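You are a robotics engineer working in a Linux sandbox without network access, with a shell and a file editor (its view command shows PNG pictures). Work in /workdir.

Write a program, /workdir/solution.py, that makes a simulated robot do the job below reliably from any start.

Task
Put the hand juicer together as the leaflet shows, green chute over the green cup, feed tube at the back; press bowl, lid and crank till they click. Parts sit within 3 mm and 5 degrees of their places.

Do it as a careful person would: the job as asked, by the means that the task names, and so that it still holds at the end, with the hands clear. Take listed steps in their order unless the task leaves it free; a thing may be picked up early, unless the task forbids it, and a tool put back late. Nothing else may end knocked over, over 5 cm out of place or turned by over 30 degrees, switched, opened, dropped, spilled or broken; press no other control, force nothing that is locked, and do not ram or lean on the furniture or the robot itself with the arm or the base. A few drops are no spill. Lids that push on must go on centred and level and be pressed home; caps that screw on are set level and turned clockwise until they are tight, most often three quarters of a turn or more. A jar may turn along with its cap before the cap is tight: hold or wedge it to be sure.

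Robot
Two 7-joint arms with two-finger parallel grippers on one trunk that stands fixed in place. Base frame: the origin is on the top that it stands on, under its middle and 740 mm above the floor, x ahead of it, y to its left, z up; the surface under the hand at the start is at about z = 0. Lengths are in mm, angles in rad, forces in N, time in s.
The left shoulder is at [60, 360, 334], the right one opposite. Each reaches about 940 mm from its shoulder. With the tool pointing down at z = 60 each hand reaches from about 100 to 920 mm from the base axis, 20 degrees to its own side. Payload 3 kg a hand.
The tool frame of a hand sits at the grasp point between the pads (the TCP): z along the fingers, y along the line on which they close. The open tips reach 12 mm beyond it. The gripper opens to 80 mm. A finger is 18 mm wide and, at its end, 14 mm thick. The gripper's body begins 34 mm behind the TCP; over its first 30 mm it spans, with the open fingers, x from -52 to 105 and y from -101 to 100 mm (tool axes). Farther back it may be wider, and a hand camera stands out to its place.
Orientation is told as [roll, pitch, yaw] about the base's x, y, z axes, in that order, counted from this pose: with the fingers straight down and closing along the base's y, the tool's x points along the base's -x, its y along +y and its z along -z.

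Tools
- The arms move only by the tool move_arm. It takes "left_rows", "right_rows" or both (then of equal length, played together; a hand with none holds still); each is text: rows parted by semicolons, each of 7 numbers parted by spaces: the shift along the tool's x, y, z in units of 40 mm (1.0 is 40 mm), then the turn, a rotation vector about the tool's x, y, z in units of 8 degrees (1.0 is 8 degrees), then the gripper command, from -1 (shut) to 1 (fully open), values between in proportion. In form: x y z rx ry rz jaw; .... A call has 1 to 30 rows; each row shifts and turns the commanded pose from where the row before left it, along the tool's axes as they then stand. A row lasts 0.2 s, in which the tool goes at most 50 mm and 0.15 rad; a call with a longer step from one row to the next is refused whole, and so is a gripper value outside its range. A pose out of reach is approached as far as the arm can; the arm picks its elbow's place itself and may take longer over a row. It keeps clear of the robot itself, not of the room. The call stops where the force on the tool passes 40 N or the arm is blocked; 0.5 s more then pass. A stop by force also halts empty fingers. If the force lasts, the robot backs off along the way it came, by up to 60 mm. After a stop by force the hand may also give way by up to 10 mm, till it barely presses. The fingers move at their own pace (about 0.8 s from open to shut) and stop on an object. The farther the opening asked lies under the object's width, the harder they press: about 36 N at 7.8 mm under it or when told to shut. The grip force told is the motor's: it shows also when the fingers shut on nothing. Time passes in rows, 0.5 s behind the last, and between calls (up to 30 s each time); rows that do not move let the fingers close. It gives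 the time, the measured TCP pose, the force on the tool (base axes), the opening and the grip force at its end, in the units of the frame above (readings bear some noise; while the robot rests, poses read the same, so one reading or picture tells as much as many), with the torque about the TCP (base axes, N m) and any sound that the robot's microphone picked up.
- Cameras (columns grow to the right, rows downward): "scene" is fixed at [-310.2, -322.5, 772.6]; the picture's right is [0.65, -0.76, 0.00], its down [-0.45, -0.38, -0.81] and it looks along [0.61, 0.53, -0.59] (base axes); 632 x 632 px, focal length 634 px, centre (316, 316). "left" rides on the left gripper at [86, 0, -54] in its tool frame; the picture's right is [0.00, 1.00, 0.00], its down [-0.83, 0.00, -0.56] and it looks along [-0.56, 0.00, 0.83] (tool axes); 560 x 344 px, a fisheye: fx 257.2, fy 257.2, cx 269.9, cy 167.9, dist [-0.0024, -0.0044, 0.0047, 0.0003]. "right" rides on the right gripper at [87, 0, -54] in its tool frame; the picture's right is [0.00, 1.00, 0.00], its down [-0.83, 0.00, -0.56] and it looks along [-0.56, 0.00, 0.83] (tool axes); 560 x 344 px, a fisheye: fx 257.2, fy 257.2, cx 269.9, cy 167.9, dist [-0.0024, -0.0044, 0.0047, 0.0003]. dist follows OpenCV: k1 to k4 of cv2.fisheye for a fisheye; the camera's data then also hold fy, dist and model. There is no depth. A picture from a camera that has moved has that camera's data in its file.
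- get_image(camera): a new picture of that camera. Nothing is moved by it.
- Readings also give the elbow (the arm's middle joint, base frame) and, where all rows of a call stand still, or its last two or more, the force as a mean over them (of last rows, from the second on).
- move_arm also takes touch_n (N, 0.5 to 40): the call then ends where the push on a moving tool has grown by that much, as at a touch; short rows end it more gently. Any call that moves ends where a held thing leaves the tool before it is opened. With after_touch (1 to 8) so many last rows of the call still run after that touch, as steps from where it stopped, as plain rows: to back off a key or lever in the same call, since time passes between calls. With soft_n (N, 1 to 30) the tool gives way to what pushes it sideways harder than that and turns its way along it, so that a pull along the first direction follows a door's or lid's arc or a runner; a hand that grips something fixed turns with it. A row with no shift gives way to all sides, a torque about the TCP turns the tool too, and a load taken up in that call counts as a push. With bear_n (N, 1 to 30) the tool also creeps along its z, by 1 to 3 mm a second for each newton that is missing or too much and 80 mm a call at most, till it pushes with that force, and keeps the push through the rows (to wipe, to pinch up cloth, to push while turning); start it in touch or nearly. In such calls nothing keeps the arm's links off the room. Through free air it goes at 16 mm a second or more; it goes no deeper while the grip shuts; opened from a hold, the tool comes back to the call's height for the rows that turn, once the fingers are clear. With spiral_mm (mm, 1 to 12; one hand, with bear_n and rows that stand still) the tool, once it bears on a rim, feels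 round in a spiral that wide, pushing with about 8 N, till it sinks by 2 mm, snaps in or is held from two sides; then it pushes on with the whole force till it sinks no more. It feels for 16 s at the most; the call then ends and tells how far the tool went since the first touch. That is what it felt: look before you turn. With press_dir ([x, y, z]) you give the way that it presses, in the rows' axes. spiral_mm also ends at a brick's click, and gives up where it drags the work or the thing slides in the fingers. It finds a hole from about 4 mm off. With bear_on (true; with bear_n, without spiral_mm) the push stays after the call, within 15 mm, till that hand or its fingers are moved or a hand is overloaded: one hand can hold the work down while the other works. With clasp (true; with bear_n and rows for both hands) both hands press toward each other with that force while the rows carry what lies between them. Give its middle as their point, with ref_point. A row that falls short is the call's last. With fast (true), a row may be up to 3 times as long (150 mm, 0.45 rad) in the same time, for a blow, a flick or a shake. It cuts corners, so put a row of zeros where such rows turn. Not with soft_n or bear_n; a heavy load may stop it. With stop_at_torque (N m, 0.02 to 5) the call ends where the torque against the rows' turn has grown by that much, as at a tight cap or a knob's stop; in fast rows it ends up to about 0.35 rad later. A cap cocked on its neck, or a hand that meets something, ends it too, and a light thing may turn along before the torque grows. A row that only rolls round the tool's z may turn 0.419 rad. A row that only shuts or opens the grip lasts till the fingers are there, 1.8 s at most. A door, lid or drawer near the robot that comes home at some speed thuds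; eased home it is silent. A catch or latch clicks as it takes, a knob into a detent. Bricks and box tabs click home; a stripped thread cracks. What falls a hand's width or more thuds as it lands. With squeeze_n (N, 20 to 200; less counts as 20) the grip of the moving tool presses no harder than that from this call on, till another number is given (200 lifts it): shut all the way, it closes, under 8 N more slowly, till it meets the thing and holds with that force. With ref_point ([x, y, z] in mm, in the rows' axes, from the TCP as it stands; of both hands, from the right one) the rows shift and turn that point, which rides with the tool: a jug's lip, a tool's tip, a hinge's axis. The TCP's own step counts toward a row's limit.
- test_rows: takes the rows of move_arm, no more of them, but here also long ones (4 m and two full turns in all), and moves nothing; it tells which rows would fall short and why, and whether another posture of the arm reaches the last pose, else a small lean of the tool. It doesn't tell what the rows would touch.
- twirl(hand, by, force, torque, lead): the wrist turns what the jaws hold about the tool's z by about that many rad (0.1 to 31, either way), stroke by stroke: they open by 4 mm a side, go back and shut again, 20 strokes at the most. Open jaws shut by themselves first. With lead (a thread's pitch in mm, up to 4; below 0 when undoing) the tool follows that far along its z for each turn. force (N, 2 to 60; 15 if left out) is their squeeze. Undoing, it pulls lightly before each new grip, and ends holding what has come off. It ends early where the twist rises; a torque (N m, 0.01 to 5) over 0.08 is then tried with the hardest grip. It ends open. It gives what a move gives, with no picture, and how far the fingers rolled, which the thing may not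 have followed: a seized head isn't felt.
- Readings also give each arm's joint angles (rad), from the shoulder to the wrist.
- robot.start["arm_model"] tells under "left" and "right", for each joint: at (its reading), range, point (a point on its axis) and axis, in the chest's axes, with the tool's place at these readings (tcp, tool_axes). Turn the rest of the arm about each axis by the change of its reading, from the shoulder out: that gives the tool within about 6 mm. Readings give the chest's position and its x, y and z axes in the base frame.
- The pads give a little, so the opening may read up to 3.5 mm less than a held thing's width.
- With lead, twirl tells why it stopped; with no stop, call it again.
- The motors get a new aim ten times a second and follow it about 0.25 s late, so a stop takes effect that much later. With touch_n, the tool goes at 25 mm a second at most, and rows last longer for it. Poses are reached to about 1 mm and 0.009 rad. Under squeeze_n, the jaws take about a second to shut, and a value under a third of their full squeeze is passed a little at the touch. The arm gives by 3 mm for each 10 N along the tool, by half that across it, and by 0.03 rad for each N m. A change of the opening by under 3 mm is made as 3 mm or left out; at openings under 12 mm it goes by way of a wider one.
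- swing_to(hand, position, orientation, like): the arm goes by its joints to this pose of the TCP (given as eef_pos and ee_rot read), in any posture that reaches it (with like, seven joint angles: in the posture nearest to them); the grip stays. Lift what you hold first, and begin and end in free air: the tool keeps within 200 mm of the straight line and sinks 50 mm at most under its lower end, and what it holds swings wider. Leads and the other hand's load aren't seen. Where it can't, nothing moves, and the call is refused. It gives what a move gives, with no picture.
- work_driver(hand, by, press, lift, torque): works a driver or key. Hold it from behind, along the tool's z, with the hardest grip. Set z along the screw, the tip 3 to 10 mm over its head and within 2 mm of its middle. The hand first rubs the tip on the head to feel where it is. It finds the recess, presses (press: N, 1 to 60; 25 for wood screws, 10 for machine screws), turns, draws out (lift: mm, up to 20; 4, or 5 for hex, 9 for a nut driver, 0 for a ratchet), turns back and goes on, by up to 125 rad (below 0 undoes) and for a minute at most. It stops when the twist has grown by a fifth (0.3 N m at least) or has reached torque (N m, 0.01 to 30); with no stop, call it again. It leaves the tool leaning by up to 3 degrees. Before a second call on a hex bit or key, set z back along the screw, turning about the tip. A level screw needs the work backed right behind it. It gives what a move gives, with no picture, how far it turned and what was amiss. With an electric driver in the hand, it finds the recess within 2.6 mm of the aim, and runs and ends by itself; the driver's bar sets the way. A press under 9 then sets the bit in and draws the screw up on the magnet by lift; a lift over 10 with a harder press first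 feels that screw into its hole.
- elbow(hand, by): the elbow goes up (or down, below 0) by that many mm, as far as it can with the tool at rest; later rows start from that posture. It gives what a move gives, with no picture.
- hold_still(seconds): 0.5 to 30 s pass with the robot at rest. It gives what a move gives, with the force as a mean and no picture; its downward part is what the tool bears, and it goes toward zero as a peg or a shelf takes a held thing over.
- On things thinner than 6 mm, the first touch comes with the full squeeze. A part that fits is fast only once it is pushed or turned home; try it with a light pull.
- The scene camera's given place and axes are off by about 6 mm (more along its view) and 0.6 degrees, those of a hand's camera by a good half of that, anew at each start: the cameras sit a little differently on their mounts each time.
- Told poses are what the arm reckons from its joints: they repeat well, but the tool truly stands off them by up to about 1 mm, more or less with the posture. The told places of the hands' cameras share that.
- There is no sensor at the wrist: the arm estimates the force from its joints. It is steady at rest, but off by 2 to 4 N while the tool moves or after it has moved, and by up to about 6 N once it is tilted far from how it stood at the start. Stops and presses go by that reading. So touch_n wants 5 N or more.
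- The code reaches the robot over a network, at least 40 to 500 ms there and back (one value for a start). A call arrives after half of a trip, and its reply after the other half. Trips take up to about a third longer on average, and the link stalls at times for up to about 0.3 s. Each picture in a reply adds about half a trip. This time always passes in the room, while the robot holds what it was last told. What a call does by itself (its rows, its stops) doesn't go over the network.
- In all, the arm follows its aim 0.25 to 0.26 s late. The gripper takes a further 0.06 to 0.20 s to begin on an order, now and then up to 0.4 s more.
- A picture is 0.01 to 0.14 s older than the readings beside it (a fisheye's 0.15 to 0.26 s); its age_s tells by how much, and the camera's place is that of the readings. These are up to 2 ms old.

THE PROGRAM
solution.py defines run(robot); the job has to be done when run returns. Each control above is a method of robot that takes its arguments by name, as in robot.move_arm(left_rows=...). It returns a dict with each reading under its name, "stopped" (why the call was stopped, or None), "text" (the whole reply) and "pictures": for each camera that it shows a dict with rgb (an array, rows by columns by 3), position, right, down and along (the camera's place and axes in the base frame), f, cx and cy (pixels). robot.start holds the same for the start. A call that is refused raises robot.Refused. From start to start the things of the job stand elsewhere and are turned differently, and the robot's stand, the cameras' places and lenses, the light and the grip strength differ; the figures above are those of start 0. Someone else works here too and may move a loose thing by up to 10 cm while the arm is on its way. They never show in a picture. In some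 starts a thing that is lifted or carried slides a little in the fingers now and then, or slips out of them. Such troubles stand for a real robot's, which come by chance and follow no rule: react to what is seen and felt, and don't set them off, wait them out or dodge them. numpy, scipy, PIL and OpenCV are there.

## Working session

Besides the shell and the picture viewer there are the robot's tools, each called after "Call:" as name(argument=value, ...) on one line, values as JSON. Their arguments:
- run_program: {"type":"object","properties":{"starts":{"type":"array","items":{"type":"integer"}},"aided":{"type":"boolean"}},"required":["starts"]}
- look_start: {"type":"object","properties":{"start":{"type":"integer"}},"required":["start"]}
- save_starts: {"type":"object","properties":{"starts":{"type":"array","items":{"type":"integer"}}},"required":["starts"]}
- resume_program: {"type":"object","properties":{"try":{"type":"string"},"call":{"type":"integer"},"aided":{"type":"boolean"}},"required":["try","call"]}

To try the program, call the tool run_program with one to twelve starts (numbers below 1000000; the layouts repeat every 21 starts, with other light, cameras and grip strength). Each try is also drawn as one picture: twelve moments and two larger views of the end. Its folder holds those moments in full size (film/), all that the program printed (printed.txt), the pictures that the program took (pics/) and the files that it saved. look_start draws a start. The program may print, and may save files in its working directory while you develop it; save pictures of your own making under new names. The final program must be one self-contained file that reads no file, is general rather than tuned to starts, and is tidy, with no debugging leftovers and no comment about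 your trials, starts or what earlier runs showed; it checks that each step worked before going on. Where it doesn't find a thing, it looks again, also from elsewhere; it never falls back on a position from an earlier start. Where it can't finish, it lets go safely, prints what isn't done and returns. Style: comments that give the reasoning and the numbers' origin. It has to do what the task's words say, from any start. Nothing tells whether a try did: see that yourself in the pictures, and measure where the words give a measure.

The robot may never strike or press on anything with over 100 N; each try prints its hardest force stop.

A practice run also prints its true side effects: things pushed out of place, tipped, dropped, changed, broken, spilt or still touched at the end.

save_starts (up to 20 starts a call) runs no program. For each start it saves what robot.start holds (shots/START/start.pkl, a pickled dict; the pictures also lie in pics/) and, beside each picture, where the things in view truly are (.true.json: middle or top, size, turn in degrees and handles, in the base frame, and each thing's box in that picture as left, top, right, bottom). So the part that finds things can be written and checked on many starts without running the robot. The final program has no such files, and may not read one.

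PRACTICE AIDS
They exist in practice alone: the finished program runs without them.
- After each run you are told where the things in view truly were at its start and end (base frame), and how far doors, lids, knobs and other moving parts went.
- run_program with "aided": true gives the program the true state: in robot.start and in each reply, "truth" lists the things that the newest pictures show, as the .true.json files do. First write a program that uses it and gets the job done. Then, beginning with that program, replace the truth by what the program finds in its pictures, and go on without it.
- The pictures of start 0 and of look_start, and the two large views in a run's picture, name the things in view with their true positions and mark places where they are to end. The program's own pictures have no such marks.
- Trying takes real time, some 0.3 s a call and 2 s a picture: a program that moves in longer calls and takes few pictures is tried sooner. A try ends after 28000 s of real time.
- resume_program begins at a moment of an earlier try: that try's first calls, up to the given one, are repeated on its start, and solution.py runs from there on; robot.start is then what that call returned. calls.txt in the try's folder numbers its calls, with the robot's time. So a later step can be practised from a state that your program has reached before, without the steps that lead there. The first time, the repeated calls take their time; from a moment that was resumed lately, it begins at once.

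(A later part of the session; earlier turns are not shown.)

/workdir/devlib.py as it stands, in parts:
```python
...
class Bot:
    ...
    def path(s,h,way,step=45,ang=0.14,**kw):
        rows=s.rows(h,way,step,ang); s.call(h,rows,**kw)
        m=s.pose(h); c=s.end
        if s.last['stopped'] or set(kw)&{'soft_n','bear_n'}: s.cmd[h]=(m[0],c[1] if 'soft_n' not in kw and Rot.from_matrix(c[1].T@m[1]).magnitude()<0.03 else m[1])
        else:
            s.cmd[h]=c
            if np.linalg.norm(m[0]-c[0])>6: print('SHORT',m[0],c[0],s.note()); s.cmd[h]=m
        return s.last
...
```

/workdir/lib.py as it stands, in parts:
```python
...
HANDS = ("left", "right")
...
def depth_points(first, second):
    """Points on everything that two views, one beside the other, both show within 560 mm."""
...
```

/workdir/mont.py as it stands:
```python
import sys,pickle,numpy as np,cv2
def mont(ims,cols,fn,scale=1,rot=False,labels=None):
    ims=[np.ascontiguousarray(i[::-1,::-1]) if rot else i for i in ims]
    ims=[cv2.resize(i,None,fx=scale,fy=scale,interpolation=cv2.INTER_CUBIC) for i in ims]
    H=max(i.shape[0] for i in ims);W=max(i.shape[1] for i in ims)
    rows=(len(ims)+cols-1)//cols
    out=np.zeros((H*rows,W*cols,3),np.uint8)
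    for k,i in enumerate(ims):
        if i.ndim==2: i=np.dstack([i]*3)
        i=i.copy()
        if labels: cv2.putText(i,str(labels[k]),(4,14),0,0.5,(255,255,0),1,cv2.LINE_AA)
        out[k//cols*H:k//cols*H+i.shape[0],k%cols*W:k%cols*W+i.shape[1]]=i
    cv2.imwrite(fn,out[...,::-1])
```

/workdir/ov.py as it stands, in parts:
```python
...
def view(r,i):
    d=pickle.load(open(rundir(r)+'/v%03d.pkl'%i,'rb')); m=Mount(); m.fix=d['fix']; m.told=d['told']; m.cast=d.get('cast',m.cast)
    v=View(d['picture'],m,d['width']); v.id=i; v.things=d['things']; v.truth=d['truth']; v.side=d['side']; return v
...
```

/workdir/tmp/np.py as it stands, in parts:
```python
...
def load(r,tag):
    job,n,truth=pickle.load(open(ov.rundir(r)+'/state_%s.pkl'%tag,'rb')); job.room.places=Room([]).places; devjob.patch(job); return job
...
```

```bash
cd /workdir && cat src/g_room.py src/e_find.py
```

```text
# ---------------------------------------------------------------------------------------------
# The room

# The wall behind the leaflets is too bare to be matched in pictures; it stands this far ahead.
BACK_WALL = 745.0
# The heights of the leaflets, which are the tallest things on the bench, of the auger, which is the
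# tallest loose part, and of the draining board.
TALLEST, TALLEST_PART, BOARD = 270.0, 95.0, 11.0


def depth_points(first, second):
    """Points on everything that two views, one beside the other, both show within 560 mm."""
    eye, across = first.camera[:3, 3], second.camera[:3, 3] - first.camera[:3, 3]
    along = unit(np.cross(across, first.camera[:3, 1]))
    axes = np.array([unit(across), np.cross(along, unit(across)), along])
    focal, columns, rows = 240, np.arange(-470, 370), np.arange(-190, 190)
    rays = np.dstack([*np.meshgrid(columns / focal, rows / focal), np.ones((len(rows), len(columns)))]) @ axes
    pixels = [view.project(view.camera[:3, 3] + rays) for view in (first, second)]
    matcher = cv2.StereoSGBM_create(0, 112, 5, 600, 3600, 1, 31, 12, 150, 1, cv2.STEREO_SGBM_MODE_HH)
    shifts = matcher.compute(*(np.uint8(sample(view.smooth, at)) for view, at in zip((first, second), pixels))) / 16
    points = eye + rays * (focal * length(across) / np.maximum(shifts, 1))[..., None]
    sound = (length(points - eye) < 560) & first.frames(pixels[0], 6)
    for view in (first, second):
        sound[sound] = ~view.behind_hand(points[sound], 5)
    return points[ndimage.binary_erosion(sound, iterations=2)]


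class Room:
    """A map of heights over the bench: the juicer's parts from their shapes, all else from stereo pictures."""

    CELL, CORNER, SIZE = 2.0, np.array([-200, -620]), (520, 820)
    # mm by which the map is widened. The first is for the fingers, the second for the rest of the arm;
    # coming within the others only counts against a pose.
    MARGINS = (2, 4, 10, 20)

    def __init__(self, feet):
        self.feet = feet
        self.things = {}
        self.clouds = {name: shape.cloud(2.5) for name, shape in SHAPES.items()}
        self.places = lattice(*(self.CORNER[k] + self.CELL * (np.arange(self.SIZE[k]) + 0.5) for k in (0, 1)), [0])
        self.places = self.places.reshape(*self.SIZE, 3)
        # Till it has been seen, all of the bench counts as taken.
        self.fixed = np.full(self.SIZE, TALLEST, np.float32)
        self.bare = self.covered = self.mats = np.zeros(self.SIZE, bool)

    def cells(self, points):
        return tuple(np.clip((points[..., k] - self.CORNER[k]) / self.CELL, 0, self.SIZE[k] - 1).astype(int)
                     for k in (0, 1))

    def tops(self, points, blank=0.0):
        """The highest of the points in each cell."""
        heights = np.full(self.SIZE, blank, np.float32)
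        np.maximum.at(heights, self.cells(points), points[:, 2])
        return heights

    def footprint(self, names, margin):
        """The cells within margin of some things."""
        covered = np.zeros(self.SIZE, np.uint8)
        for name in names:
            covered[self.cells(apply(self.things[name], self.clouds[name]))] = 1
        filled = ndimage.binary_fill_holes(cv2.dilate(covered, disc(1)))
        return cv2.dilate(np.uint8(filled), disc(int(margin / self.CELL))) > 0

    def warmth(self, view):
        """log(red / blue) of each cell as a view shows it."""
        pixels = view.project(self.places + BOARD * UP)
        return np.where(view.frames(pixels, 10), sample(view.tones[..., 1] - view.tones[..., 2], pixels), np.nan)

    def learn_ground(self, views):
        """Tells flat things by their colour, counted from that of the wood round the stand: the other
        kits' grey mats are bluer by about 0.45, the draining board by 0.9."""
        warmth = np.array([self.warmth(view) for view in views])
        warmth -= np.nanmedian(warmth[:, length(self.places - self.things["stand"][:3, 3]) < 300])
        self.bare = ndimage.binary_closing((np.abs(warmth) < 0.22).sum(0) > 2, iterations=2)
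        wood = self.places[self.bare & (length(self.places - self.things["stand"][:3, 3]) < 300)][::10]
        for mount in {view.mount for view in views}:
            tones = [sample(view.tones, view.project(wood[view.shows(wood)])) for view in views if view.mount is mount]
            mount.cast[1:] = (np.median(np.vstack(tones), 0) - WOOD)[1:]
        # The board is over 60 mm wide and the mats over 110 mm; no part hides that much wood but the stand.
        others = np.uint8(~self.bare & ~self.footprint(["stand"], 14))
        self.covered, self.mats = (cv2.morphologyEx(others, cv2.MORPH_OPEN, disc(size)) > 0 for size in (7, 23))

    def homeliness(self, point):
        """How likely a place is for a part of this kit: they lie round their stand, and not on a mat."""
        apart = length(point - self.things["stand"][:3, 3]) if "stand" in self.things else 0
        return (1 - 0.6 * self.mats[self.cells(point)]) / (1 + (apart / 650) ** 6)

    def learn_heights(self, views):
        """Maps all but the juicer's parts and the arms from views that come in pairs."""
        clouds = [depth_points(*pair) for pair in zip(views[::2], views[1::2])]
        maps = np.sort([cv2.dilate(self.tops(cloud[cloud[:, 2] < 330], -1000), disc(2)) for cloud in clouds], 0)
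        # A false match makes a speck in mid air, which no second pair bears out.
        heights = np.where(maps[-2] > -1000, maps[-2], maps[-1])
        unseen = heights == -1000
        # Matching smears a thing over its surroundings, the lower the farther out.
        heights[self.footprint(self.things, 12) | self.footprint(self.things, 32) & (heights < 42)] = 0
        for foot in self.feet:
            heights[length(self.places - foot) < 140] = 0
        # Of the mast, only its foot and bracket belong on the map.
        heights = np.where(self.places[..., 0] < 120, np.minimum(heights, 135), heights)
        # What is hidden is taken to be like its surroundings, and behind a leaflet as tall as its top.
        heights = heights[tuple(ndimage.distance_transform_edt(heights == -1000, return_indices=True)[1])]
        behind = np.maximum.accumulate((heights > 100) & (self.places[..., 0] > 500))
        heights = np.maximum(heights, np.maximum.accumulate(behind * np.where(unseen, TALLEST, heights)))
        # Matching errs by up to 20 mm on bare wood, by up to 45 mm in specks of a few square cm (60 cells),
        # and by any amount in smaller ones.
        patches, count = ndimage.label(heights > 24)
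        sizes, peaks = np.bincount(patches.ravel()), ndimage.maximum(heights, patches, range(count + 1))
        is_speck = (sizes < 60) & (peaks < 45) | (sizes < 25) & (peaks < TALLEST_PART)
        flat = BOARD * (self.covered & ~self.footprint(self.things.keys() - {"ring", "washer", "crank"}, 14))
        # Matching also blunts thin tops by about 10 mm.
        self.fixed = np.where((patches > 0) & ~is_speck[patches], heights + 10, flat).astype(np.float32)

    def buried(self, name, frame):
        """The share of a part that would lie inside what is on the map, deeper than the map errs."""
        points = apply(frame, self.clouds[name][::5])
        return (self.fixed[self.cells(points)] > points[:, 2] + 15).mean()

    def is_alone(self, name):
        """Whether nothing else comes within 10 mm of a part."""
        return not self.heights(without=name)[self.footprint([name], 10)].any()

    def detour(self, name, frame):
        """The shift that takes a cup or the sieve out from under the outlets, once the bowl is on the stand."""
        apart = (frame - self.things["bowl"])[:3, 3]
        if name not in UNGUIDED or apart[2] > -10:
            return np.zeros(3)
        # The chute is 74 mm long, and the sieve 57 mm wide.
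        return unit(apart * (1, 1, 0)) * max(110 - length(apart[:2]), 0)

    def doubt_round(self, name):
        """Wipes what is low off the map round a part. It may be the part's own smear, and a hand that
        meets something there stops at the touch."""
        smear = self.footprint([name], 45) & (self.fixed < TALLEST_PART + 10)
        self.fixed[smear] = BOARD * self.covered[smear]

    def heights(self, without=None, things=None):
        clouds = [apply(frame, self.clouds[name]) for name, frame in (things or self.things).items() if name != without]
        return np.maximum(self.fixed, self.tops(np.vstack([*clouds, np.empty((0, 3))])))

    def open_places(self, name, count):
        """Places on the bare table, well apart, with the most room for a thing and for the hand round it."""
        free = self.bare & (self.heights(without=name) == 0) & (self.places[..., 0] > 120)
        for foot in self.feet:
            free &= length(self.places - foot) > 230
        room = ndimage.distance_transform_edt(free) * self.CELL
        places, room = self.places[room > SHAPES[name].reach + 5], room[room > SHAPES[name].reach + 5]
        merits = np.minimum(room, 110) - 0.15 * length(places - self.things["stand"][:3, 3])
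        return places[distinct(places, merits, count, 90)]

    def widened(self, heights):
        return [cv2.dilate(heights, disc(int(margin / self.CELL))) for margin in self.MARGINS]

    def depth(self, tops, points):
        """By how much each set of points has to rise to lie above a map."""
        return np.maximum(tops[self.cells(points)] - points[..., 2], 0).max(-1)

    def gaps(self, points):
        """How far points stay outside the room that the robot keeps free round its arms' feet, waists and
        shoulders and round its mast."""
        girth = np.interp(points[..., 2], (130, 150, 220, 260), (98, 72, 72, 100))
        from_feet = [length(points[..., :2] - foot[:2]) - girth for foot in self.feet]
        return np.min([*from_feet, length(points[..., :2]) - 35], 0)

    def crowding(self, maps, fingers, body):
        """For many sets of points on the fingers and on the rest of the arm: how cramped they are,
        and infinity where they can't come straight down to their place."""
        points = np.concatenate([fingers, body], 1)
        cells, heights = self.cells(points), points[..., 2]
        is_body, is_hand = (np.arange(points.shape[1]) >= fingers.shape[1],
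                            np.arange(points.shape[1]) < fingers.shape[1] + len(BODY))
        below = [widened[cells] for widened in maps]
        gaps = np.minimum(self.gaps(points), BACK_WALL - points[..., 0])
        # The robot swings its forearm clear of itself where it can, and is asked about that later.
        blocked = is_hand & (gaps < -8) | (points[..., 0] > BACK_WALL)
        blocked |= heights < np.where(is_body, below[1] + 3, below[0] - 2 * (below[0] == BOARD))
        cost = 0
        for margin, tops in zip(self.MARGINS[1:], below[1:]):
            close = (tops > 0) & (heights < tops + margin / 2) | (gaps < margin) | is_body & (heights < margin)
            cost = cost + np.sqrt(close.sum(1)) * 0.5 / margin
        return np.where(blocked.any(1), np.inf, cost)


# ---------------------------------------------------------------------------------------------
# Finding things

# These look much the same upside down.
TURNABLE = ("clear cup", "green cup", "sieve", "cage", "strainer", "pusher")


def average(views, shape, frames, judge, mind_hand=True):
    """For many poses of a shape: the mean of judge's verdicts over the views that show it, the near
    ones counting most. Where no view shows it well, the mean fades to nothing."""
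    middles = apply(frames, [shape.middle])[:, 0]
    totals, weights = np.zeros(len(frames)), np.full(len(frames), 0.15)
    for view in views:
        eye = view.camera[:3, 3]
        nearness = np.minimum(400 / length(middles - eye), 1) ** 3
        shown = np.flatnonzero((nearness > 0.25) & view.frames(view.project(middles), 10))
        if mind_hand:
            shown = shown[~view.behind_hand(middles[shown], 2)]
        for batch in np.array_split(shown, len(shown) // 2000 + 1):
            if len(batch):
                turns, places = np.float32(frames[batch, :3, :3]), np.float32(frames[batch, None, :3, 3])
                eyes = np.float32((eye - places) @ turns)[:, 0]
                totals[batch] += nearness[batch] * judge(view, shape, turns.transpose(0, 2, 1), places, eyes)
        weights[shown] += nearness[shown]
    return totals / weights


def by_colour(view, shape, turns, places, eyes):
    """The share of the shape's near side that has its colour in the picture."""
    points, normals = np.float32(shape.skin[shape.swatches]), np.float32(shape.normals[shape.swatches])
    middle, width = np.float32([TONES[colour] for colour in shape.colours[shape.swatches]]).transpose(1, 0, 2)
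    tones = sample(view.tones, view.project(points @ turns + places)) - view.mount.cast
    facing = np.maximum(unit(eyes) @ normals.T, 0) + 0.01
    return (facing * np.exp(-0.25 * length((tones - middle) / width) ** 2)).sum(1) / facing.sum(1)


def by_edges(view, shape, turns, places, eyes):
    """How well the picture's edges run along the shape's outline."""
    points, tangents, weights = shape.sketch(eyes)
    points = points @ turns + places
    pixels = view.project(points)
    x, y = np.moveaxis(view.project(points + tangents @ turns) - pixels, 2, 0)
    grain = sample(view.grain, pixels)
    along = (grain[..., 0] * (x * x - y * y) + grain[..., 1] * 2 * x * y) / (x * x + y * y + 1e-6)
    return (weights * along).sum(1) / weights.sum(1)


def likeness(views, shape, frames):
    return average(views, shape, frames, by_edges) * average(views, shape, frames, by_colour)


def distinct(places, scores, count, apart):
    """The indices of the best places among many, such that they lie well apart."""
    order, chosen = np.argsort(-scores), []
    while len(order) and len(chosen) < count:
        chosen.append(order[0])
        order = order[length(places[order] - places[order[0]]) > apart]
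    return chosen


def settled(shape, frame):
    """The nearby pose in which a thing lies on a level top, and on the table if it is close to that. None
    if there is no such pose."""
    if (floor := shape.floor_near(-frame[2, :3], 0.25)) is None:
        return None
    frame = about(apply(frame, shape.middle), [np.cross(UP, frame[:3, :3] @ floor)])[0] @ frame
    lowest = apply(frame, shape.points)[:, 2].min()
    return shifted(frame, -lowest * UP * (lowest < 6))


def flipped(shape, frame):
    return frame @ about(shape.middle, [(np.pi, 0, 0)])[0]


@cache
def rests(name, tumbled):
    """The ways in which a thing may rest with its core's middle over the origin, but for turns about
    the core's axis."""
    shape, core = SHAPES[name], CORES.get(name, SHAPES[name])
    # Each is a tilt and that middle's height. The ring and the washer lie on pads of the draining board,
    # and the crank may stand on its peg there, or lean on the board, or lie with its knob on it.
    stances = [(0, core.middle[2]), *{"ring": [(0, 20)], "washer": [(0, 20)],
                                      "crank": [(0, 32), (0, 58), (np.pi / 2, 23)]}.get(name, ())]
    for normal in shape.floors[0] if tumbled and name not in ("ring", "washer") else ():
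        floor = shape.floor_near(normal, 0.5)
        tilt, height = np.arccos(-floor[2]), (shape.points @ floor).max() - core.middle @ floor
        is_new = all(abs(tilt - other) > 0.25 or abs(height - level) > 6 for other, level in stances)
        if floor @ normal > 0.999 and is_new:
            stances.append((tilt, height))
    return np.array([yawed(yaw, height * UP) @ pose(turn=(tilt, 0, 0)) @ pose(-core.middle) for tilt, height in stances
                     for yaw in (spread(0, 2 * np.pi, 0.53)[1:] if np.sin(tilt) > 0.1 else [0])])


def restings(name, place):
    """Poses in which a thing may be put down at a place."""
    shape = SHAPES[name]
    # The crank lies on either side, or stands on its hub and the end of its arm.
    turns = [(np.pi / 2, 0, 0), (-np.pi / 2, 0, 0), (0, 0.3, 0)] if name == "crank" else [(0, 0, 0)]
    frames = [settled(shape, pose(turn=turn)) for turn in turns]
    return [yawed(yaw, place) @ shifted(frame, -apply(frame, shape.middle) * (1, 1, 0))
            for frame in frames for yaw in (spread(0, 2 * np.pi, np.pi / 4)[1:] if name in CORES else [0])]


def refined(views, name, frames, may_lean):
    """The likeliest pose of a thing near any of the given ones, by random steps from the best so far."""
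    shape, core = SHAPES[name], CORES.get(name, SHAPES[name])
    doubts = [2, 2, 3, 0.12, 0.12, 0.12] if may_lean else [1.5, 1.5, 0, 0, 0, 0.08]
    random = np.random.default_rng(0)
    for scale in (1, 1, 0.6, 0.3, 0):
        sunk = apply(frames, shape.points[::8])[..., 2].min(1) < -6
        frames = frames[np.argsort(sunk - likeness(views, shape, frames))[:40]]
        steps, starts = random.normal(size=(600, 6)) * doubts * scale, random.choice(frames, 600)
        middles = apply(starts, [core.middle])[:, 0]
        frames = np.vstack([frames, poses(middles + steps[:, :3], steps[:, 3:]) @ shifted(starts, -middles)])
    return frames[0]


def candidates(views, name, places, tumbled=False, weigh=lambda points: 1, count=6):
    """The likeliest poses of a thing that rests at one of the places. weigh tells how likely these are."""
    shape, core, ways = SHAPES[name], CORES.get(name, SHAPES[name]), rests(name, tumbled)
    frames, scores = np.tile(np.eye(4), (len(places), 1, 1)), np.zeros(len(places))
    for way in ways:
        # The colour is cheap to judge, so it thins out the places first.
        tried = shifted(np.tile(way, (len(places), 1, 1)), places)
        colours = average(views, core, tried, by_colour) * weigh(places)
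        some = np.argsort(-colours)[:min((colours > 0.2).sum(), 100000 // len(ways))]
        news = colours[some] * average(views, core, tried[some], by_edges)
        better = some[news > scores[some]]
        frames[better], scores[some] = tried[better], np.maximum(news, scores[some])
    chosen = distinct(places, scores, min(count, np.count_nonzero(scores)), 15)
    if core is shape and not tumbled:
        return list(frames[chosen])
    spins = about(core.middle, spread(0, 2 * np.pi, 0.07 if name in CORES else 7)[1:, None] * UP)
    ways = (ways[:, None] @ spins).reshape(-1, 4, 4)
    return [refined(views, name, shifted(ways, places[index]), may_lean)
            for index in chosen for may_lean in {False, tumbled}]


def showing(views, shape, frame, count):
    """The nearest views among those that show a thing."""
    middle = apply(frame, [shape.middle])
    views = [view for view in views if view.shows(middle)[0]]
    return sorted(views, key=lambda view: length(view.camera[:3, 3] - middle[0]))[:count]


def sighting(views, name, frame, doubt=2.0, others=(), tumbled=False, alone=False):
    """A resting thing fitted near a pose (doubt: how near, in mm), with merit telling how surely it is that.
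    With alone, there is nothing about for it to lean on."""
    shape = SHAPES[name]

    def fit_near(frame, tilt):
        # A round thing's turn about its own axis can't be told.
        turn = 0.05 if name in CORES or abs(frame[2, 2]) < 0.99 else 1e-4
        rise = 0.7 if tilt < 0.01 and apply(frame, shape.points)[:, 2].min() < 6 else 2.5
        axes = pose(apply(frame, shape.middle))
        return Fit(views, shape, frame, [doubt, doubt, rise, tilt, tilt, turn], axes, others)

    def best_near(frame):
        fit = free = fit_near(frame, 0.06 if tumbled else 0.004)
        # A picture from above hardly shows a slope, so the thing is taken to lie flat if that suits nearly as
        # well. A false slope can gain 0.1, by hiding a steel face that mirrors the wood.
        allowance = 0.15 if alone else 0.05
        for rest in (settled(shape, near) for near in (frame, free.frame) if tumbled):
            if rest is not None and (flat := fit_near(rest, 0.004)).score > fit.score - allowance * (fit is free):
                fit = flat
        return fit

    fit = best_near(frame)
    if tumbled and name in TURNABLE and (other := best_near(flipped(shape, fit.frame))).score > fit.score + 0.02:
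        fit = other
    # A few edges of a thing that is mostly hidden fit almost anywhere.
    colour = average(views, shape, fit.frame[None], by_colour, mind_hand=False)[0]
    fit.merit = fit.score * min(fit.shown / 0.7, 1) * colour
    return fit
```

```bash
cd /workdir && cat devjob.py | head -150; cat tmp/wrapper.py; ls runs | tail -20
```

```text
"""dev wrapper: logs, saves views and state"""
import sys,pickle,time,os,traceback
sys.path.insert(0,'/workdir')
import lib
from lib import *
from data import NAMES
LOG=open('log.txt','a')
def log(*a): print(*a,file=LOG,flush=True)
f1=lambda a,n=1: ' '.join('%.*f'%(n,x) for x in np.ravel(a))
class Spy:
    def __init__(s,robot,n=0): s.r=robot; s.n=n; s.start=robot.start; s.Refused=robot.Refused; s.truth={NAMES.get(t['name'],t['name']):t for t in robot.start.get('truth') or []}; s.pics=0; s.swings=0; s.clock=0
    def __getattr__(s,k):
        if k.startswith('__'): raise AttributeError(k)
        def call(**kw):
            s.n+=1
            try: r=getattr(s.r,k)(**kw)
            except s.Refused as e:
                log('      REFUSED #%d'%s.n,k,f1(kw.get('position',[]),0),str(e)[:100]); raise
            s.clock=r.get('clock',s.clock)
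            for t in r.get('truth') or []: s.truth[NAMES.get(t['name'],t['name'])]=t
            if k=='move_arm':
                h='left' if 'left_rows' in kw else 'right'; o={a:b for a,b in kw.items() if not a.endswith('rows') and a!='press_dir'}
                if o or r['stopped'] or 'heard' in r or any('leant' in a or 'of reach' in a for a in r): log('      #%d t%.0f'%(s.n,s.clock),h[0],o,'pos',f1(r[h+'_eef_pos']),'F',f1(r[h+'_ft_force']),'w %.1f'%r[h+'_width'],(r['stopped'] or '').replace('the force on the tool changed by as much as was asked','TOUCH').split('; the comm')[0][:150],r.get('heard',''),[a for a in r if 'reach' in a or 'leant' in a or 'spiral' in a or 'sank' in a])
            if k=='swing_to':
                h=kw['hand']; q=np.array(r[h+'_joint angles']); dq=np.abs(q-kw['like']).max(); s.swings+=1
                if r['stopped'] or dq>0.35 or 'heard' in r: log('      #%d t%.0f swing'%(s.n,s.clock),h[0],f1(kw['position'],0),'dq %.2f'%dq,'w %.1f'%r[h+'_width'],(r['stopped'] or '')[:120],r.get('heard',''),'swung')
            if k=='test_rows' and any('fall short' in a for a in r): log('      #%d test:'%s.n,r['text'][:200].replace('\n',' / '))
            return r
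        return call
def true_frame(spy,n):
    t=spy.truth.get(n)
    if not t: return None
    s=SHAPES[n]; f=yawed(np.radians(t['yaw']),t['centre'])
    return shifted(f,-f[:3,:3]@(s.middle if n in('bowl','crank') else s.middle*(0,0,1)))
def err(spy,n,frame):
    T=true_frame(spy,n)
    if T is None: return ''
    if n=='crank' or tilt_of(frame)>0.3: return 'err '+f1(apply(frame,SHAPES[n].middle)-spy.truth[n]['centre'])
    return 'err '+f1((frame-T)[:3,3])+(' y%.1f'%np.degrees(wrap(yaw_of(frame)-yaw_of(T))) if n in CORES else '')
SPY=[None]; JOB=[None]; VIEWS=[]; LAST=[0,0]; DROP={}; KNOCK={}; FAKE={}
_look=Arm.look
def look(arm):
    v=_look(arm); k=len(VIEWS); v.id=k; VIEWS.append(1)
    pickle.dump(dict(picture={a:b for a,b in v.picture.items()},width=v.width,side=arm.side,fix=arm.mount.fix,cast=arm.mount.cast,told=arm.mount.told,things=dict(JOB[0].things),truth=dict(SPY[0].truth)),open('v%03d.pkl'%k,'wb'))
    return v
Arm.look=look
_Fit=Fit.__init__
def fit_init(s,views,shape,frame,sigmas,axes=None,others=(),carried=False):
    _Fit(s,views,shape,frame,sigmas,axes,others,carried)
    ax=frame if axes is None else axes; m=inverse(ax)@s.frame@inverse(frame)@ax; s.step=np.r_[m[:3,3],rotvec(m)]
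    who=sys._getframe(1).f_code.co_name
    if who in('<listcomp>','<genexpr>'): who=sys._getframe(2).f_code.co_name
    if who not in('sighting','fit_near') or sys._getframe(2).f_code.co_name=='locate_juicer' or sys._getframe(3).f_code.co_name=='locate_juicer': log('    fit',who,[getattr(v,'id','') for v in views],'score %.2f shown %.2f'%(s.score,s.shown),'step',f1(s.step[:3]),'/',f1(np.degrees(s.step[3:])))
Fit.__init__=fit_init
_sight=lib.sighting
def sight(views,name,frame,*a,**k):
    f=_sight(views,name,frame,*a,**k); LAST[1]=f.score if f.merit>LAST[0] else LAST[1]; LAST[0]=max(LAST[0],f.merit)
    who=sys._getframe(1).f_code.co_name
    if len(views)<4 and who not in('find','<listcomp>') and (who!='mind_neighbours' or f.merit<0.2): log('    sight',sys._getframe(1).f_code.co_name,name,[v.id for v in views],'merit %.2f score %.2f'%(f.merit,f.score),'at',f1(f.frame[:3,3]),'step',f1(f.step[:3]),err(SPY[0],name,f.frame))
    return f
lib.sighting=sight
class DevJob(Job):
    def save(s,tag):
        spy=SPY[0]
        for a in s.arms: a.robot=None
        R=s.arms[0].readings; R.pop('pictures',None)
        pl=s.room.places; s.room.places=None; s.held=None
        pickle.dump((s,spy.n,spy.truth),open('state_%s.pkl'%tag.replace(' ','_'),'wb')); s.room.places=pl
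        for a in s.arms: a.robot=spy
    def begin(s):
        super().begin()
        for n in SHAPES: log('  found',n,f1(s.things[n][:3,3],0),err(SPY[0],n,s.things[n]))
    def clear_the_way(s):
        log('== clear call %d t%.0f real %.0f'%(SPY[0].n,SPY[0].clock,time.time()-T0)); s.save('clear%d'%SPY[0].n); return super().clear_the_way()
    def find(s,name,views,places,*a):
        t=time.time(); LAST[0]=0; r=super().find(name,views,places,*a)
        if len(views)<16 or len(VIEWS)>18: log('  refind',name,[v.id for v in views][-2:],r,*([f1(s.things[name][:3,3],0),'tilt %.1f'%tilt_of(s.things[name]),err(SPY[0],name,s.things[name]),'m%.2f/%.2f'%tuple(LAST)] if r else []),'%.0fs'%(time.time()-t))
        LAST[0]=0
        return r
    def put(s,last):
        if DROP.get(last.name) and last.spot.is_seat:
            a=last.arm; turn,h=DROP[last.name].pop(0); log('  DROPPING',last.name)
            a.move(shifted(a.aim,h*UP)); a.move(a.aim@pose(turn=turn)); a.grip(80); a.play([[0]*6]*5); a.grip(0)
            raise Setback('dropped on purpose')
        return super().put(last)
    def advance(s,name,*a):
        if name in KNOCK and name not in s.seated: s.knock(*KNOCK.pop(name))
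        if name not in s.seated:
            log('== %s call %d t%.0f real %.0f'%(name,SPY[0].n,SPY[0].clock,time.time()-T0)); s.save(name+'' if not os.path.exists('state_%s.pkl'%name.replace(' ','_')) else name+str(SPY[0].n))
        return super().advance(name,*a)
    def knock(s,name,dist,z):
        """pushes a seated part sideways with shut fingers"""
        log('  KNOCKING',name); S=s.things['stand']; best=None
        for a in s.arms:
            for sgn in (1,-1):
                for yaw in (0,np.pi):
                    x=SEATS[name][0]*1.12; T=[S@tool_at((x,sgn*y,z),yaw+(0 if x>0 else np.pi),p) for p in [-0.8 if yaw else 0.8] for y in (55,41-dist)]
                    c=effort(s.room,s.room.widened(s.room.heights()),a,np.array(T[:1]),0)[0]
                    if best is None or c<best[0]: best=(c,a,T)
        c,a,T=best; log('   knock cost',c)
        if c<np.inf: s.use(a); a.opening=0; s.travel(a,T[0]); a.move(T[1],step=10); a.move(T[0]); a.move(shifted(a.aim,100*UP))
    def inspect(s):
        log('== inspect call %d t%.0f real %.0f'%(SPY[0].n,SPY[0].clock,time.time()-T0)); s.save('inspect%d'%SPY[0].n); return super().inspect()
    def plan(s,*a,**k):
        t=time.time(); c=super().plan(*a,**k)
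        if c:
            n=c.first.name; g=GRIPS[n]+FALLEN_GRIPS.get(n,[])
            log('  plan',n,c.first.arm.side,'grip',(str(g.index(c.first.grip))+'relay'*bool(c.passed)) if c.first.grip in g else 'press','cost %.1f'%c.cost,'lean',f1([tilt_of(h.tool@FINGERS_DOWN) for h in (c.first,c.last)],2),'to',f1(c.last.spot.frame[:3,3],0))
        else: log('  no plan')
        return c
    def in_hand(s):
        v=super().in_hand(); log('    held',err(SPY[0],s.hold.name,v.tool@s.held),'stand',err(SPY[0],'stand',s.things['stand'])); return v
    def unpeg(s,before):
        log('  unpeg tilt %.3f blue %.3f'%(np.arcsin(s.things['crank'][2,0]),before.share_of('blue'))); return super().unpeg(before)
    def sits(s,name,*a,**k):
        if FAKE.get(name): FAKE[name]-=1; log('  FAKE not sitting',name,super().sits(name,*a,**k)); s.seated.pop(name,None); return False
        try:
            r=super().sits(name,*a,**k)
            if not r: log('  !! NOT SITTING')
            return r
        finally:
            A,B=true_frame(SPY[0],'stand'),true_frame(SPY[0],name)
            if A is not None and B is not None: m=inverse(A@pose(SEATS[name]))@B; log('    TRUE miss',f1(m[:3,3]),'y%.1f'%np.degrees(yaw_of(m)) if name in CORES else '','stand',err(SPY[0],'stand',s.things['stand']))
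_si=Setback.__init__
def si(s,*a): Exception.__init__(s,*a); log('  !!',*a)
Setback.__init__=si
T0=time.time()
def patch(job):
    for k in ('lost','trusted'): job.__dict__.setdefault(k,set())
    for a in job.arms: a.__dict__.setdefault('clicked',False)
    job.__dict__.setdefault('refuted',[]); job.__dict__.setdefault('headroom',12.0)
    job.__dict__.setdefault('tumbled',{'crank'}); job.__dict__.setdefault('hold',None); job.__dict__.setdefault('shaken',False); job.__dict__.setdefault('cleared',False); job.__dict__.setdefault('strayed',np.eye(4))
    for a in job.arms: a.mount.__dict__.setdefault('cast',np.zeros(3,np.float32))
    job.room.__dict__.setdefault('mats',np.zeros(Room.SIZE,bool))
def run(robot,state=None,clear=False,drop=None,knock=None,fake=None):
    FAKE.update(fake or {}); DROP.update(drop or {}); KNOCK.update(knock or {})
    spy=SPY[0]=Spy(robot)
    if state:
        job,spy.n,truth=pickle.load(open(state,'rb')); spy.truth={**truth,**spy.truth}; JOB[0]=job
        job.room.places=Room([]).places
        for a in job.arms:
            a.robot=spy; a.readings.update(robot.start); a.aim=a.tool; a.snags=getattr(a,'snags',[])
        job.begin=lambda:None
        if 'state_clear' not in state or 'clear_cup' in state and not clear: job.cleared=True
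        patch(job)
        if isinstance(job.seated,list): job.seated={n:pose(SEATS[n]) for n in job.seated}
        DevJob.save=lambda s,t:None
    else: job=JOB[0]=DevJob(spy)
    lib.Job=lambda robot:job
    try: lib.run(spy)
import sys; sys.path.insert(0,'/workdir')
import devjob
def run(robot): devjob.run(robot)
039_start176
040_start176
041_start210
041_start211
041_start212
041_start213
041_start214
041_start215
042_start210
042_start213
042_start214
042_start215
043_start216
043_start217
043_start218
043_start219
043_start220
043_start221
043_start222
043_start223
```

```bash
cd /workdir && cat src/d_view.py; cat tmp/np.py tmp/sp.py tmp/ih.py
```

```text
# ---------------------------------------------------------------------------------------------
# The hand

def finger_boxes(width):
    """Both fingers at an opening, in the tool's frame: pad and tip, slanted shank, and root."""
    spans = [((0, 14), (-6, 12)), ((6, 21), (-20, -6)), ((4, 26), (-36, -20))]
    return [Box("hand", (-9, 9), sorted(side * (width / 2 + np.array(ys))), zs)
            for side in (-1, 1) for ys, zs in spans]


# The corners of a black pad as its hand's camera sees them, counted from the pad's face.
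PAD_CORNERS = [(-7.7, 0.3, -6.5), (-7.7, 7.75, -6.5), (9.9, 8.9, -5.8), (9.9, 8.85, 8.0), (9.9, 1.3, 8.0)]
# The gripper's body, which widens away from the fingers, the box on its back and the camera on its stalk.
BODY_BOXES = [Box("hand", (-20, 20), (-101, 101), (-55, -34)), Box("hand", (-31, 31), (-104, 104), (-105, -55)),
              Box("hand", (-54, -20), (-18, 18), (-88, -48)), Box("hand", (72, 106), (-14, 14), (-78, -42)),
              Box("hand", (25, 80), (-6, 6), (-90, -62))]
# The hand's camera, the line along which it looks, and one 11 degrees above that, well clear of the fingers.
CAMERA, AXIS, GAZE = np.array([86, 0, -54]), unit(np.array([-0.56, 0, 0.83])), unit(np.array([-0.39, 0, 0.92]))


# ---------------------------------------------------------------------------------------------
# Pictures

# Brightness and two colour differences: clear plastic differs from the wood mostly in colour.
OPPONENT = np.array([[1 / 3, 1 / 3, 1 / 3], [0.7, -0.7, 0], [0.45, 0.45, -0.9]], np.float32)
# Beyond this many px from the middle the fisheye's picture fades to black.
LENS_RADIUS = 268
# The slope (share of the brightness per px) at which an edge counts half; the grain gives a third of it.
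HALF_EDGE = 0.02


def sample(image, pixels):
    """Bilinear samples of an image at pixel places of any shape."""
    flat = pixels.reshape(-1, 2).astype(np.float32)
    rows = np.resize(flat, (len(flat) // 1024 + 1, 1024, 2))
    values = cv2.remap(image, rows, None, cv2.INTER_LINEAR)
    return values.reshape(-1, *image.shape[2:])[:len(flat)].reshape(*pixels.shape[:-1], *image.shape[2:])


def disc(radius):
    return cv2.getStructuringElement(cv2.MORPH_ELLIPSE, (2 * radius + 1, 2 * radius + 1))


class Mount:
    """Where a hand's camera sits: as told, and the correction that its own pictures call for."""

    def __init__(self):
        self.readings = []
        self.told, self.fix = np.eye(4), np.eye(4)
        # By how much the light and the camera shift all TONES.
        self.cast = np.zeros(3, np.float32)

    def learn(self, tool, camera):
        """Averages the camera's told pose on the tool, since each reading of the tool bears some noise."""
        self.readings.append(inverse(tool) @ camera)
        mean = np.mean(self.readings, 0)
        self.told = pose(mean[:3, 3], rotvec(mean))

    def calibrate(self, views):
        """Moves the camera till the finger pads lie where they show, in views with one opening.
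        Returns whether the pads were found."""
        # The brightest of all pictures wipes out the room and leaves the black pads.
        merged = View({**views[0].picture, "rgb": np.max([view.rgb for view in views], 0)}, self, 0)
        merged.hand = []
        half = np.mean([view.width for view in views]) / 2
        pads = Wire(*[[(x, side * (half + y), z) for x, y, z in PAD_CORNERS] for side in (-1, 1)])
        fit = Fit([merged], pads, np.eye(4), [3, 3, 4, 0.004, 0.004, 0.005], self.told @ self.fix, carried=True)
        if fit.score > 0.55:
            self.fix = inverse(self.told) @ inverse(fit.frame) @ self.told @ self.fix
        return fit.score > 0.55


class View:
    """One picture of a hand's camera, with the geometry to look things up in it."""

    def __init__(self, picture, mount, width):
        self.picture, self.rgb = picture, picture["rgb"]
        self.mount, self.width = mount, width
        axes = np.array([picture["right"], picture["down"], picture["along"]]).T
        self.told = pose(picture["position"], Rotation.from_matrix(axes).as_rotvec())
        self.focal, self.centre = float(picture["f"]), np.array([picture["cx"], picture["cy"]], np.float32)
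        self.lens = [*map(float, picture["dist"][::-1]), 1.0]
        self.hand = finger_boxes(width) + BODY_BOXES[:2]
        # The shape and pose of what the hand holds, once they are known.
        self.load = []
        # 0 along the edges that are known to belong to other things than the one that is looked for.
        self.unclaimed = np.ones(self.rgb.shape[:2], np.float32)
        self.smooth = cv2.GaussianBlur(self.rgb.astype(np.float32), (0, 0), 0.7)

    @cached_property
    def slopes(self):
        """Slopes count relative to the brightness round about, so that edges in shadow count as much."""
        level = cv2.GaussianBlur(self.smooth.mean(2), (0, 0), 5)[..., None] + 40
        return [np.gradient(self.smooth @ OPPONENT.T, axis=axis) / level for axis in (1, 0)]

    @cached_property
    def grain(self):
        """The edges' directions as doubled angles, so that those of a texture cancel out. They are
        blurred over about 2 mm on the table, half the step of a search."""
        by_x, by_y = self.slopes
        doubled = np.dstack([(by_y ** 2 - by_x ** 2).sum(2), -2 * (by_x * by_y).sum(2)])
        doubled /= (by_x ** 2 + by_y ** 2).sum(2, keepdims=True) + HALF_EDGE ** 2
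        blur = 1.6 * self.focal / max(self.told[2, 3], 200)
        return cv2.GaussianBlur(doubled * self.unclaimed[..., None], (0, 0), blur)

    @cached_property
    def tones(self):
        # 8 is added since the grain would rule the colour of what is nearly black.
        red, green, blue = np.moveaxis(self.smooth + 8, 2, 0)
        return np.log(np.dstack([(red + green + blue) / 3, red / green, blue / green]))

    def share_of(self, colour):
        """The share of the picture that has one of the TONES."""
        middle, width = TONES[colour]
        return (length((self.tones - self.mount.cast - middle) / width) < 2).mean()

    def without(self, things):
        """The same view, but that nothing will be matched to the edges of some things."""
        rest, claimed = copy.copy(self), np.zeros_like(self.unclaimed)
        for shape, frame in things:
            columns, rows = np.rint(Trace(self, shape, frame, 1).pixels).astype(int).T
            claimed[rows, columns] = 1
        rest.unclaimed = 1 - cv2.dilate(claimed, disc(2))
        vars(rest).pop("grain", None)
        return rest

    @property
    def camera(self):
        return self.told @ self.mount.fix

    @property
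    def tool(self):
        """The tool's pose. The camera's told pose is free of the noise that the tool's reading bears."""
        return self.told @ inverse(self.mount.told)

    def project(self, points):
        into = inverse(self.camera).astype(np.float32)
        local = np.asarray(points, np.float32) @ into[:3, :3].T + into[:3, 3]
        off_axis = np.hypot(local[..., 0], local[..., 1]) + 1e-6
        angle = np.arctan2(off_axis, local[..., 2])
        bent = self.focal * angle * np.polyval(np.float32(self.lens), angle * angle)
        return self.centre + local[..., :2] * (bent / off_axis)[..., None]

    def frames(self, pixels, border=3):
        """Which pixel places lie in the lit part of the picture."""
        size = np.array(self.rgb.shape[1::-1])
        inside = ((pixels > border) & (pixels < size - 1 - border)).all(-1)
        return inside & (length(pixels - size / 2) < LENS_RADIUS)

    def behind_hand(self, points, margin):
        into = inverse(self.tool)
        points, eye = apply(into, points), apply(into, self.camera[:3, 3])
        return sum((box.blocks(points, eye, -margin) for box in self.hand), np.zeros(len(points))) > 0

    def shows(self, points, others=()):
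        """Which points are in the picture and hidden neither by the hand nor by the other things."""
        shown = self.frames(self.project(points)) & ~self.behind_hand(points, 1.5)
        eye = self.camera[:3, 3]
        for shape, frame in [*others, *self.load]:
            if shown.any():
                into = inverse(frame)
                local, local_eye = apply(into, points[shown]), apply(into, eye)
                if length(np.cross(unit(local - local_eye), shape.middle - local_eye)).min() < shape.reach:
                    shown[shown] = ~shape.hides(local, local_eye)
        return shown


# ---------------------------------------------------------------------------------------------
# Fitting shapes to pictures

# A shape's edges err together (light, rounded corners), so this many samples count as one measurement.
SAMPLES_PER_MEASURE = 6


class Trace:
    """A shape's visible edges in one view, and how edge-like the picture is along each one's normal."""

    def __init__(self, view, shape, frame, reach, others=()):
        eye = view.camera[:3, 3]
        points, tangents, against = shape.outline(apply(inverse(frame), eye))
        points, tangents = apply(frame, points), tangents @ frame[:3, :3].T
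        self.whole = len(points)
        shown = view.shows(points, others)
        self.points, tangents, against = points[shown], tangents[shown], against[shown]
        self.pixels = view.project(self.points)
        along = view.project(self.points + tangents) - self.pixels
        # Samples that crowd within 3 px count as one, and an edge between two faces shows less than an outline.
        self.weights = np.minimum(length(along) * EDGE_STEP / 3, 1) * np.where(against, 1, 0.6)
        along = unit(along)
        self.normals = along[:, ::-1] * (1, -1)
        # px along the normal for each mm that a point moves in space
        across = unit(np.cross(self.points - eye, tangents))
        self.levers = across * ((view.project(self.points + across) - self.pixels) * self.normals).sum(1)[:, None]
        self.offsets = spread(-reach, reach, 0.5)
        places = self.pixels[:, None] + self.offsets[:, None] * self.normals[:, None]
        by_x, by_y = (sample(slope, places) for slope in view.slopes)
        self.slope, running = (length(by_x * way[:, None, :1] + by_y * way[:, None, 1:])
                               for way in (self.normals, along))
        # An edge that runs another way than the shape's doesn't count.
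        self.strength = self.slope ** 2 / (self.slope ** 2 + 4 * running ** 2 + HALF_EDGE ** 2)
        self.strength *= sample(view.unclaimed, places)

    def peaks(self):
        """Where along the normals the edges lie (px, between samples), and how strong they are."""
        before, here, after = self.slope[:, :-2], self.slope[:, 1:-1], self.slope[:, 2:]
        is_peak = (here > before) & (here >= after)
        between = 0.25 * (after - before) / np.where(is_peak, 2 * here - before - after, 1)
        return self.offsets[1:-1] + between * is_peak, self.strength[:, 1:-1] * is_peak

    def ridges(self, blur):
        """The peaks as a profile again, each spread over about blur px."""
        places, strengths = self.peaks()
        best = np.zeros_like(self.slope)
        span = int(4 * blur) + 1
        padded_places, padded = (np.pad(a, ((0, 0), (span + 1, span + 1))) for a in (places, strengths))
        for start in range(2 * span + 1):
            window = slice(start, start + best.shape[1])
            bell = np.exp(-0.5 * ((padded_places[:, window] - self.offsets) / blur) ** 2)
            best = np.maximum(best, padded[:, window] * bell)
        return best

    def pull(self, moved, blur):
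        """For edges moved by so many px: where the picture wants them, and how firmly (0 to 1)."""
        places, strengths = self.peaks()
        votes = strengths * np.exp(-0.5 * ((places - moved[:, None]) / blur) ** 2)
        total = votes.sum(1) + 1e-9
        return (votes * places).sum(1) / total, total / (total + 0.25)

    def by_motion(self, frame):
        """px for each mm and rad that the thing moves along and about the axes of frame."""
        arms = np.cross(self.points - frame[:3, 3], self.levers)
        return np.hstack([self.levers @ frame[:3, :3], arms @ frame[:3, :3]])

    def support(self):
        return (self.weights * self.ridges(0.9)[:, len(self.offsets) // 2]).sum()


def settle(traces, jacobians, errors, sigmas, blurs):
    """The step of the unknowns that brings the traced edges, each good to 0.5 px, onto the pictures' edges.
    errors tells how far the unknowns already are from what is expected of them."""
    step = np.zeros(len(sigmas))
    for blur in blurs:
        normal, right = np.diag(sigmas ** -2.0), -errors / sigmas ** 2
        for trace, jacobian in zip(traces, jacobians):
            wanted, firmness = trace.pull(jacobian @ step, blur)
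            weighted = jacobian.T * (trace.weights * firmness / (SAMPLES_PER_MEASURE * 0.5 ** 2))
            normal += weighted @ jacobian
            right += weighted @ wanted
        step = np.linalg.solve(normal, right)
    return step


def moved_by(frame, axes, step):
    """frame after a step (shift and turn) along and about the given axes."""
    return axes @ pose(step[:3], step[3:]) @ inverse(axes) @ frame


class Fit:
    """The pose of a shape that suits some views best, near an expected pose.

    sigmas are the doubts about that pose along and about the given axes (by default its own).
    With carried, the poses are in the tool's frame. score is the share of the visible edges that the
    pictures bear out, last_score the same for the last picture alone, and shown the share of the edges
    that the best view has sight of."""

    def __init__(self, views, shape, frame, sigmas, axes=None, others=(), carried=False):
        sigmas = np.array(sigmas, float)
        axes = frame if axes is None else axes
        bases = [view.tool if carried else np.eye(4) for view in views]

        def trace_all(step, reach):
            placed = moved_by(frame, axes, step)
            pivot = shifted(axes, axes[:3, :3] @ step[:3])
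            traces = [Trace(view, shape, base @ placed, reach, others) for view, base in zip(views, bases)]
            return traces, [trace.by_motion(base @ pivot) for trace, base in zip(traces, bases)]

        step = self.search(trace_all, sigmas)
        for blurs in ((1.5, 1.2, 1.0, 1.0), (1.0, 0.8, 0.7, 0.7)):
            step = step + settle(*trace_all(step, 4), step, sigmas, blurs)
        traces = trace_all(step, 3)[0]
        self.frame = moved_by(frame, axes, step)
        self.shown = max(len(trace.points) / max(trace.whole, 1) for trace in traces)
        supports, weights = np.transpose([(trace.support(), trace.weights.sum()) for trace in traces])
        self.score, self.last_score = supports.sum() / max(weights.sum(), 20), supports[-1] / max(weights[-1], 20)

    @staticmethod
    def search(trace_all, sigmas):
        """The best of many random steps, drawn ever closer round the best ones so far. Plain descent
        would catch on the wrong edge of a thin wall."""
        traces, jacobians = trace_all(np.zeros(6), 1)
        jacobian = np.vstack(jacobians)
        if not len(jacobian):
            return np.zeros(6)
        reach = np.clip(np.ceil(2.5 * np.percentile(length(jacobian * sigmas), 80)), 4, 40)
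        traces = trace_all(np.zeros(6), reach)[0]
        weights = np.concatenate([trace.weights for trace in traces])
        some = slice(None, None, len(weights) // 400 + 1)
        ridges = np.vstack([trace.ridges(1.1) for trace in traces])[some] * weights[some, None]
        ridges[:, [0, -1]] = 0
        random = np.random.default_rng(0)
        best = np.zeros((1, 6))
        for scale in (1.3, 0.5, 0.25, 0.12, 0.06):
            steps = np.vstack([best, random.choice(best, 1200) + random.normal(size=(1200, 6)) * sigmas * scale])
            columns = np.clip(np.rint(2 * (steps @ jacobian[some].T + reach)), 0, ridges.shape[1] - 1).astype(int)
            scores = ridges[np.arange(len(ridges)), columns].sum(1) / weights[some].sum()
            best = steps[np.argsort(0.002 * ((steps / sigmas) ** 2).sum(1) - scores)[:12]]
        return best[0]


import sys,pickle
sys.path.insert(0,'/workdir')
import devjob
from lib import *
import lib; lib.sighting=devjob._sight; Fit.__init__=devjob._Fit
import ov
f1=devjob.f1
def load(r,tag):
    job,n,truth=pickle.load(open(ov.rundir(r)+'/state_%s.pkl'%tag,'rb')); job.room.places=Room([]).places; devjob.patch(job); return job
def hmap(job,name=None,fn='/workdir/tmp/o.png'):
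    h=job.room.heights(name); im=cv2.applyColorMap(np.uint8(np.clip(h,0,255)),cv2.COLORMAP_TURBO); im[h==0]=0
    im=im[::-1,::-1].copy()
    for n,f in job.things.items():
        i,j=job.room.cells(f[:3,3]); cv2.putText(im,n[:4],(int(819-j),int(519-i)),0,0.35,(255,255,255))
    cv2.imwrite(fn,cv2.resize(im[30:430],None,fx=2,fy=2,interpolation=cv2.INTER_NEAREST))
if __name__=='__main__':
    job=load(sys.argv[1],sys.argv[2]); name=sys.argv[3]
    a,b=job.spot(name,job.things[name]),job.seat_spot(name)
    for s in (a,b):
        for (arm,g),c in s.costs.items(): print(arm.side,f1(c.min(1),1))
    print([ (arm.side,[f1(s[:3,3],0) for s in arm.snags]) for arm in job.arms])
    hmap(job)
from np import *
from mont import mont
job=load('43:220','pusher'); R=job.room
vs=[ov.view('43:220',i) for i in range(18)]
for v in vs: v.mount=job.arms[HANDS.index(v.side)].mount
ims=[]
for k in range(0,18,2):
    c=depth_points(vs[k],vs[k+1]); s=c[(c[:,0]>640)&(c[:,1]>-112)&(c[:,1]<-75)]
    print(k,len(c),len(s),*( [f1(np.percentile(s[:,2],[0,50,100]),0),'tall',(s[:,2]>100).sum(),f1(s[s[:,2]>100].mean(0),0)] if len(s) else []))
    if len(s) and (s[:,2]>100).any():
        im=cv2.resize(vs[k].rgb,None,fx=2,fy=2)
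        for q in vs[k].project(s[s[:,2]>100]): cv2.circle(im,tuple((q*2).astype(int)),1,(255,0,0))
        ims.append(im)
ims.append(cv2.resize(ov.view('43:220',86).rgb,None,fx=2,fy=2))
mont(ims,2,'/workdir/tmp/o.png',0.75)
import glob,re,numpy as np
for d in sorted(glob.glob('/workdir/runs/0[34]*_start*')):
    if int(d.split('/')[-1][:3])<30: continue
    try: L=open(d+'/log.txt').read().split('\n')
    except: continue
    fits=[]; name=''
    for l in L:
        w=l.split()
        if l.startswith('  plan'): name=w[1]
        if l.startswith('    fit in_hand'):
            s=[float(x) for x in l.split('step')[1].replace('/','').split()]
            s[4]+=np.degrees([0,0,.25,-.25,.5,-.5][len(fits)]) if len(fits)<6 else 0
            fits.append((float(w[4]),np.linalg.norm(s[:3]),np.hypot(s[3],s[4]),w[2],s))
        elif l.startswith('    held'):
            b,m=0,0.08
            for k in range(1,len(fits)):
                if fits[k][0]>fits[b][0]+m: b,m=k,0.04
            def pen(f): return f[0]-0.2*np.radians(f[2])-0.006*f[1]
            c,m=0,0.06
            for k in range(1,len(fits)):
                if pen(fits[k])>pen(fits[c])+m: c,m=k,0.02
            if fits and (b!=c or fits[b][1]>5 or fits[b][2]>12):
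                e=l.split('stand')[0].split()[2:5]
                print(d[14:17],d[23:],name,fits[0][3],'was',b,'now',c,' '.join('%d:%.2f(%.0f,%.0f)'%(k,*f[:3]) for k,f in enumerate(fits) if k in(0,1,b,c)),'err',*e)
            fits=[]
```

```bash
cd /workdir && cat ov.py | head -40; cat > tmp/tl.py <<'E'
from np import *
import glob,os
seen=set()
for d in sorted(glob.glob('/workdir/runs/04[0-3]_start*')+glob.glob('/workdir/runs/03[0-9]_start*'),reverse=True):
    r='%d:%s'%(int(d[14:17]),d[23:])
    st=sorted(glob.glob(d+'/state_clear[0-9]*.pkl'),key=os.path.getmtime)
    if not st or not os.path.exists(d+'/v017.pkl') or d[23:] in seen: continue
    seen.add(d[23:])
    try: job=load(r,os.path.basename(st[0])[6:-4])
    except Exception as e: print(r,e); continue
    R=job.room
    vs=[ov.view(r,i) for i in range(18)]
    for v in vs: v.mount=job.arms[HANDS.index(v.side)].mount
    clouds=[depth_points(*p) for p in zip(vs[::2],vs[1::2])]
    pickle.dump((clouds,R.things,R.covered,R.feet,R.fixed),open('/workdir/tmp/cl_%s.pkl'%d[23:],'wb'))
    print(r,end=' ',flush=True)
E
cd tmp && time python3 tl.py
```

```text
"""ov.py run ids [names] : overlay of the things as known at the NEXT view"""
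import sys,pickle,glob,os
sys.path.insert(0,'/workdir')
from lib import *
from mont import mont
def rundir(r): return glob.glob('/workdir/runs/%03d_start%s'%(int(str(r).split(':')[0]),(str(r)+':*').split(':')[1]))[0]
def view(r,i):
    d=pickle.load(open(rundir(r)+'/v%03d.pkl'%i,'rb')); m=Mount(); m.fix=d['fix']; m.told=d['told']; m.cast=d.get('cast',m.cast)
    v=View(d['picture'],m,d['width']); v.id=i; v.things=d['things']; v.truth=d['truth']; v.side=d['side']; return v
def draw(v,items,k=1.5,every=3):
    im=cv2.resize(v.rgb,None,fx=k,fy=k,interpolation=cv2.INTER_CUBIC)
    for s,f in items:
        for q in Trace(v,s,f,1,[o for o in items if o[1] is not f]).pixels[::every]: cv2.circle(im,tuple(((q+0.5)*k).astype(int)),0,(255,0,0))
    return im
if __name__=='__main__':
    r=sys.argv[1]; ids=list(map(int,sys.argv[2].split(','))); k=float(sys.argv[3]) if len(sys.argv)>3 else 1.2; ims=[]
    for i in ids:
        v=view(r,i); th=view(r,i+1).things if os.path.exists(rundir(r)+'/v%03d.pkl'%(i+1)) else v.things
        ims.append(draw(v,[(SHAPES[n],f) for n,f in th.items()],k))
    mont(ims,2 if k>1 else 3,'/workdir/tmp/o.png',1,labels=list(map(str,ids)))
43:223 43:222 43:221 43:220 43:219 43:218 43:217 43:216 42:215 42:214 42:213 42:210 36:183 36:182 36:181 36:180 36:176 36:175 35:167 35:165 35:164 35:160 35:159 35:157 34:144 34:136 34:135 34:132 34:131 34:126 31:114 31:113 31:111 31:109 31:107 31:105 30:93 30:92 30:89 30:87 30:86 30:85 
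real	3m6.822s
user	4m1.680s
sys	0m19.309s
```

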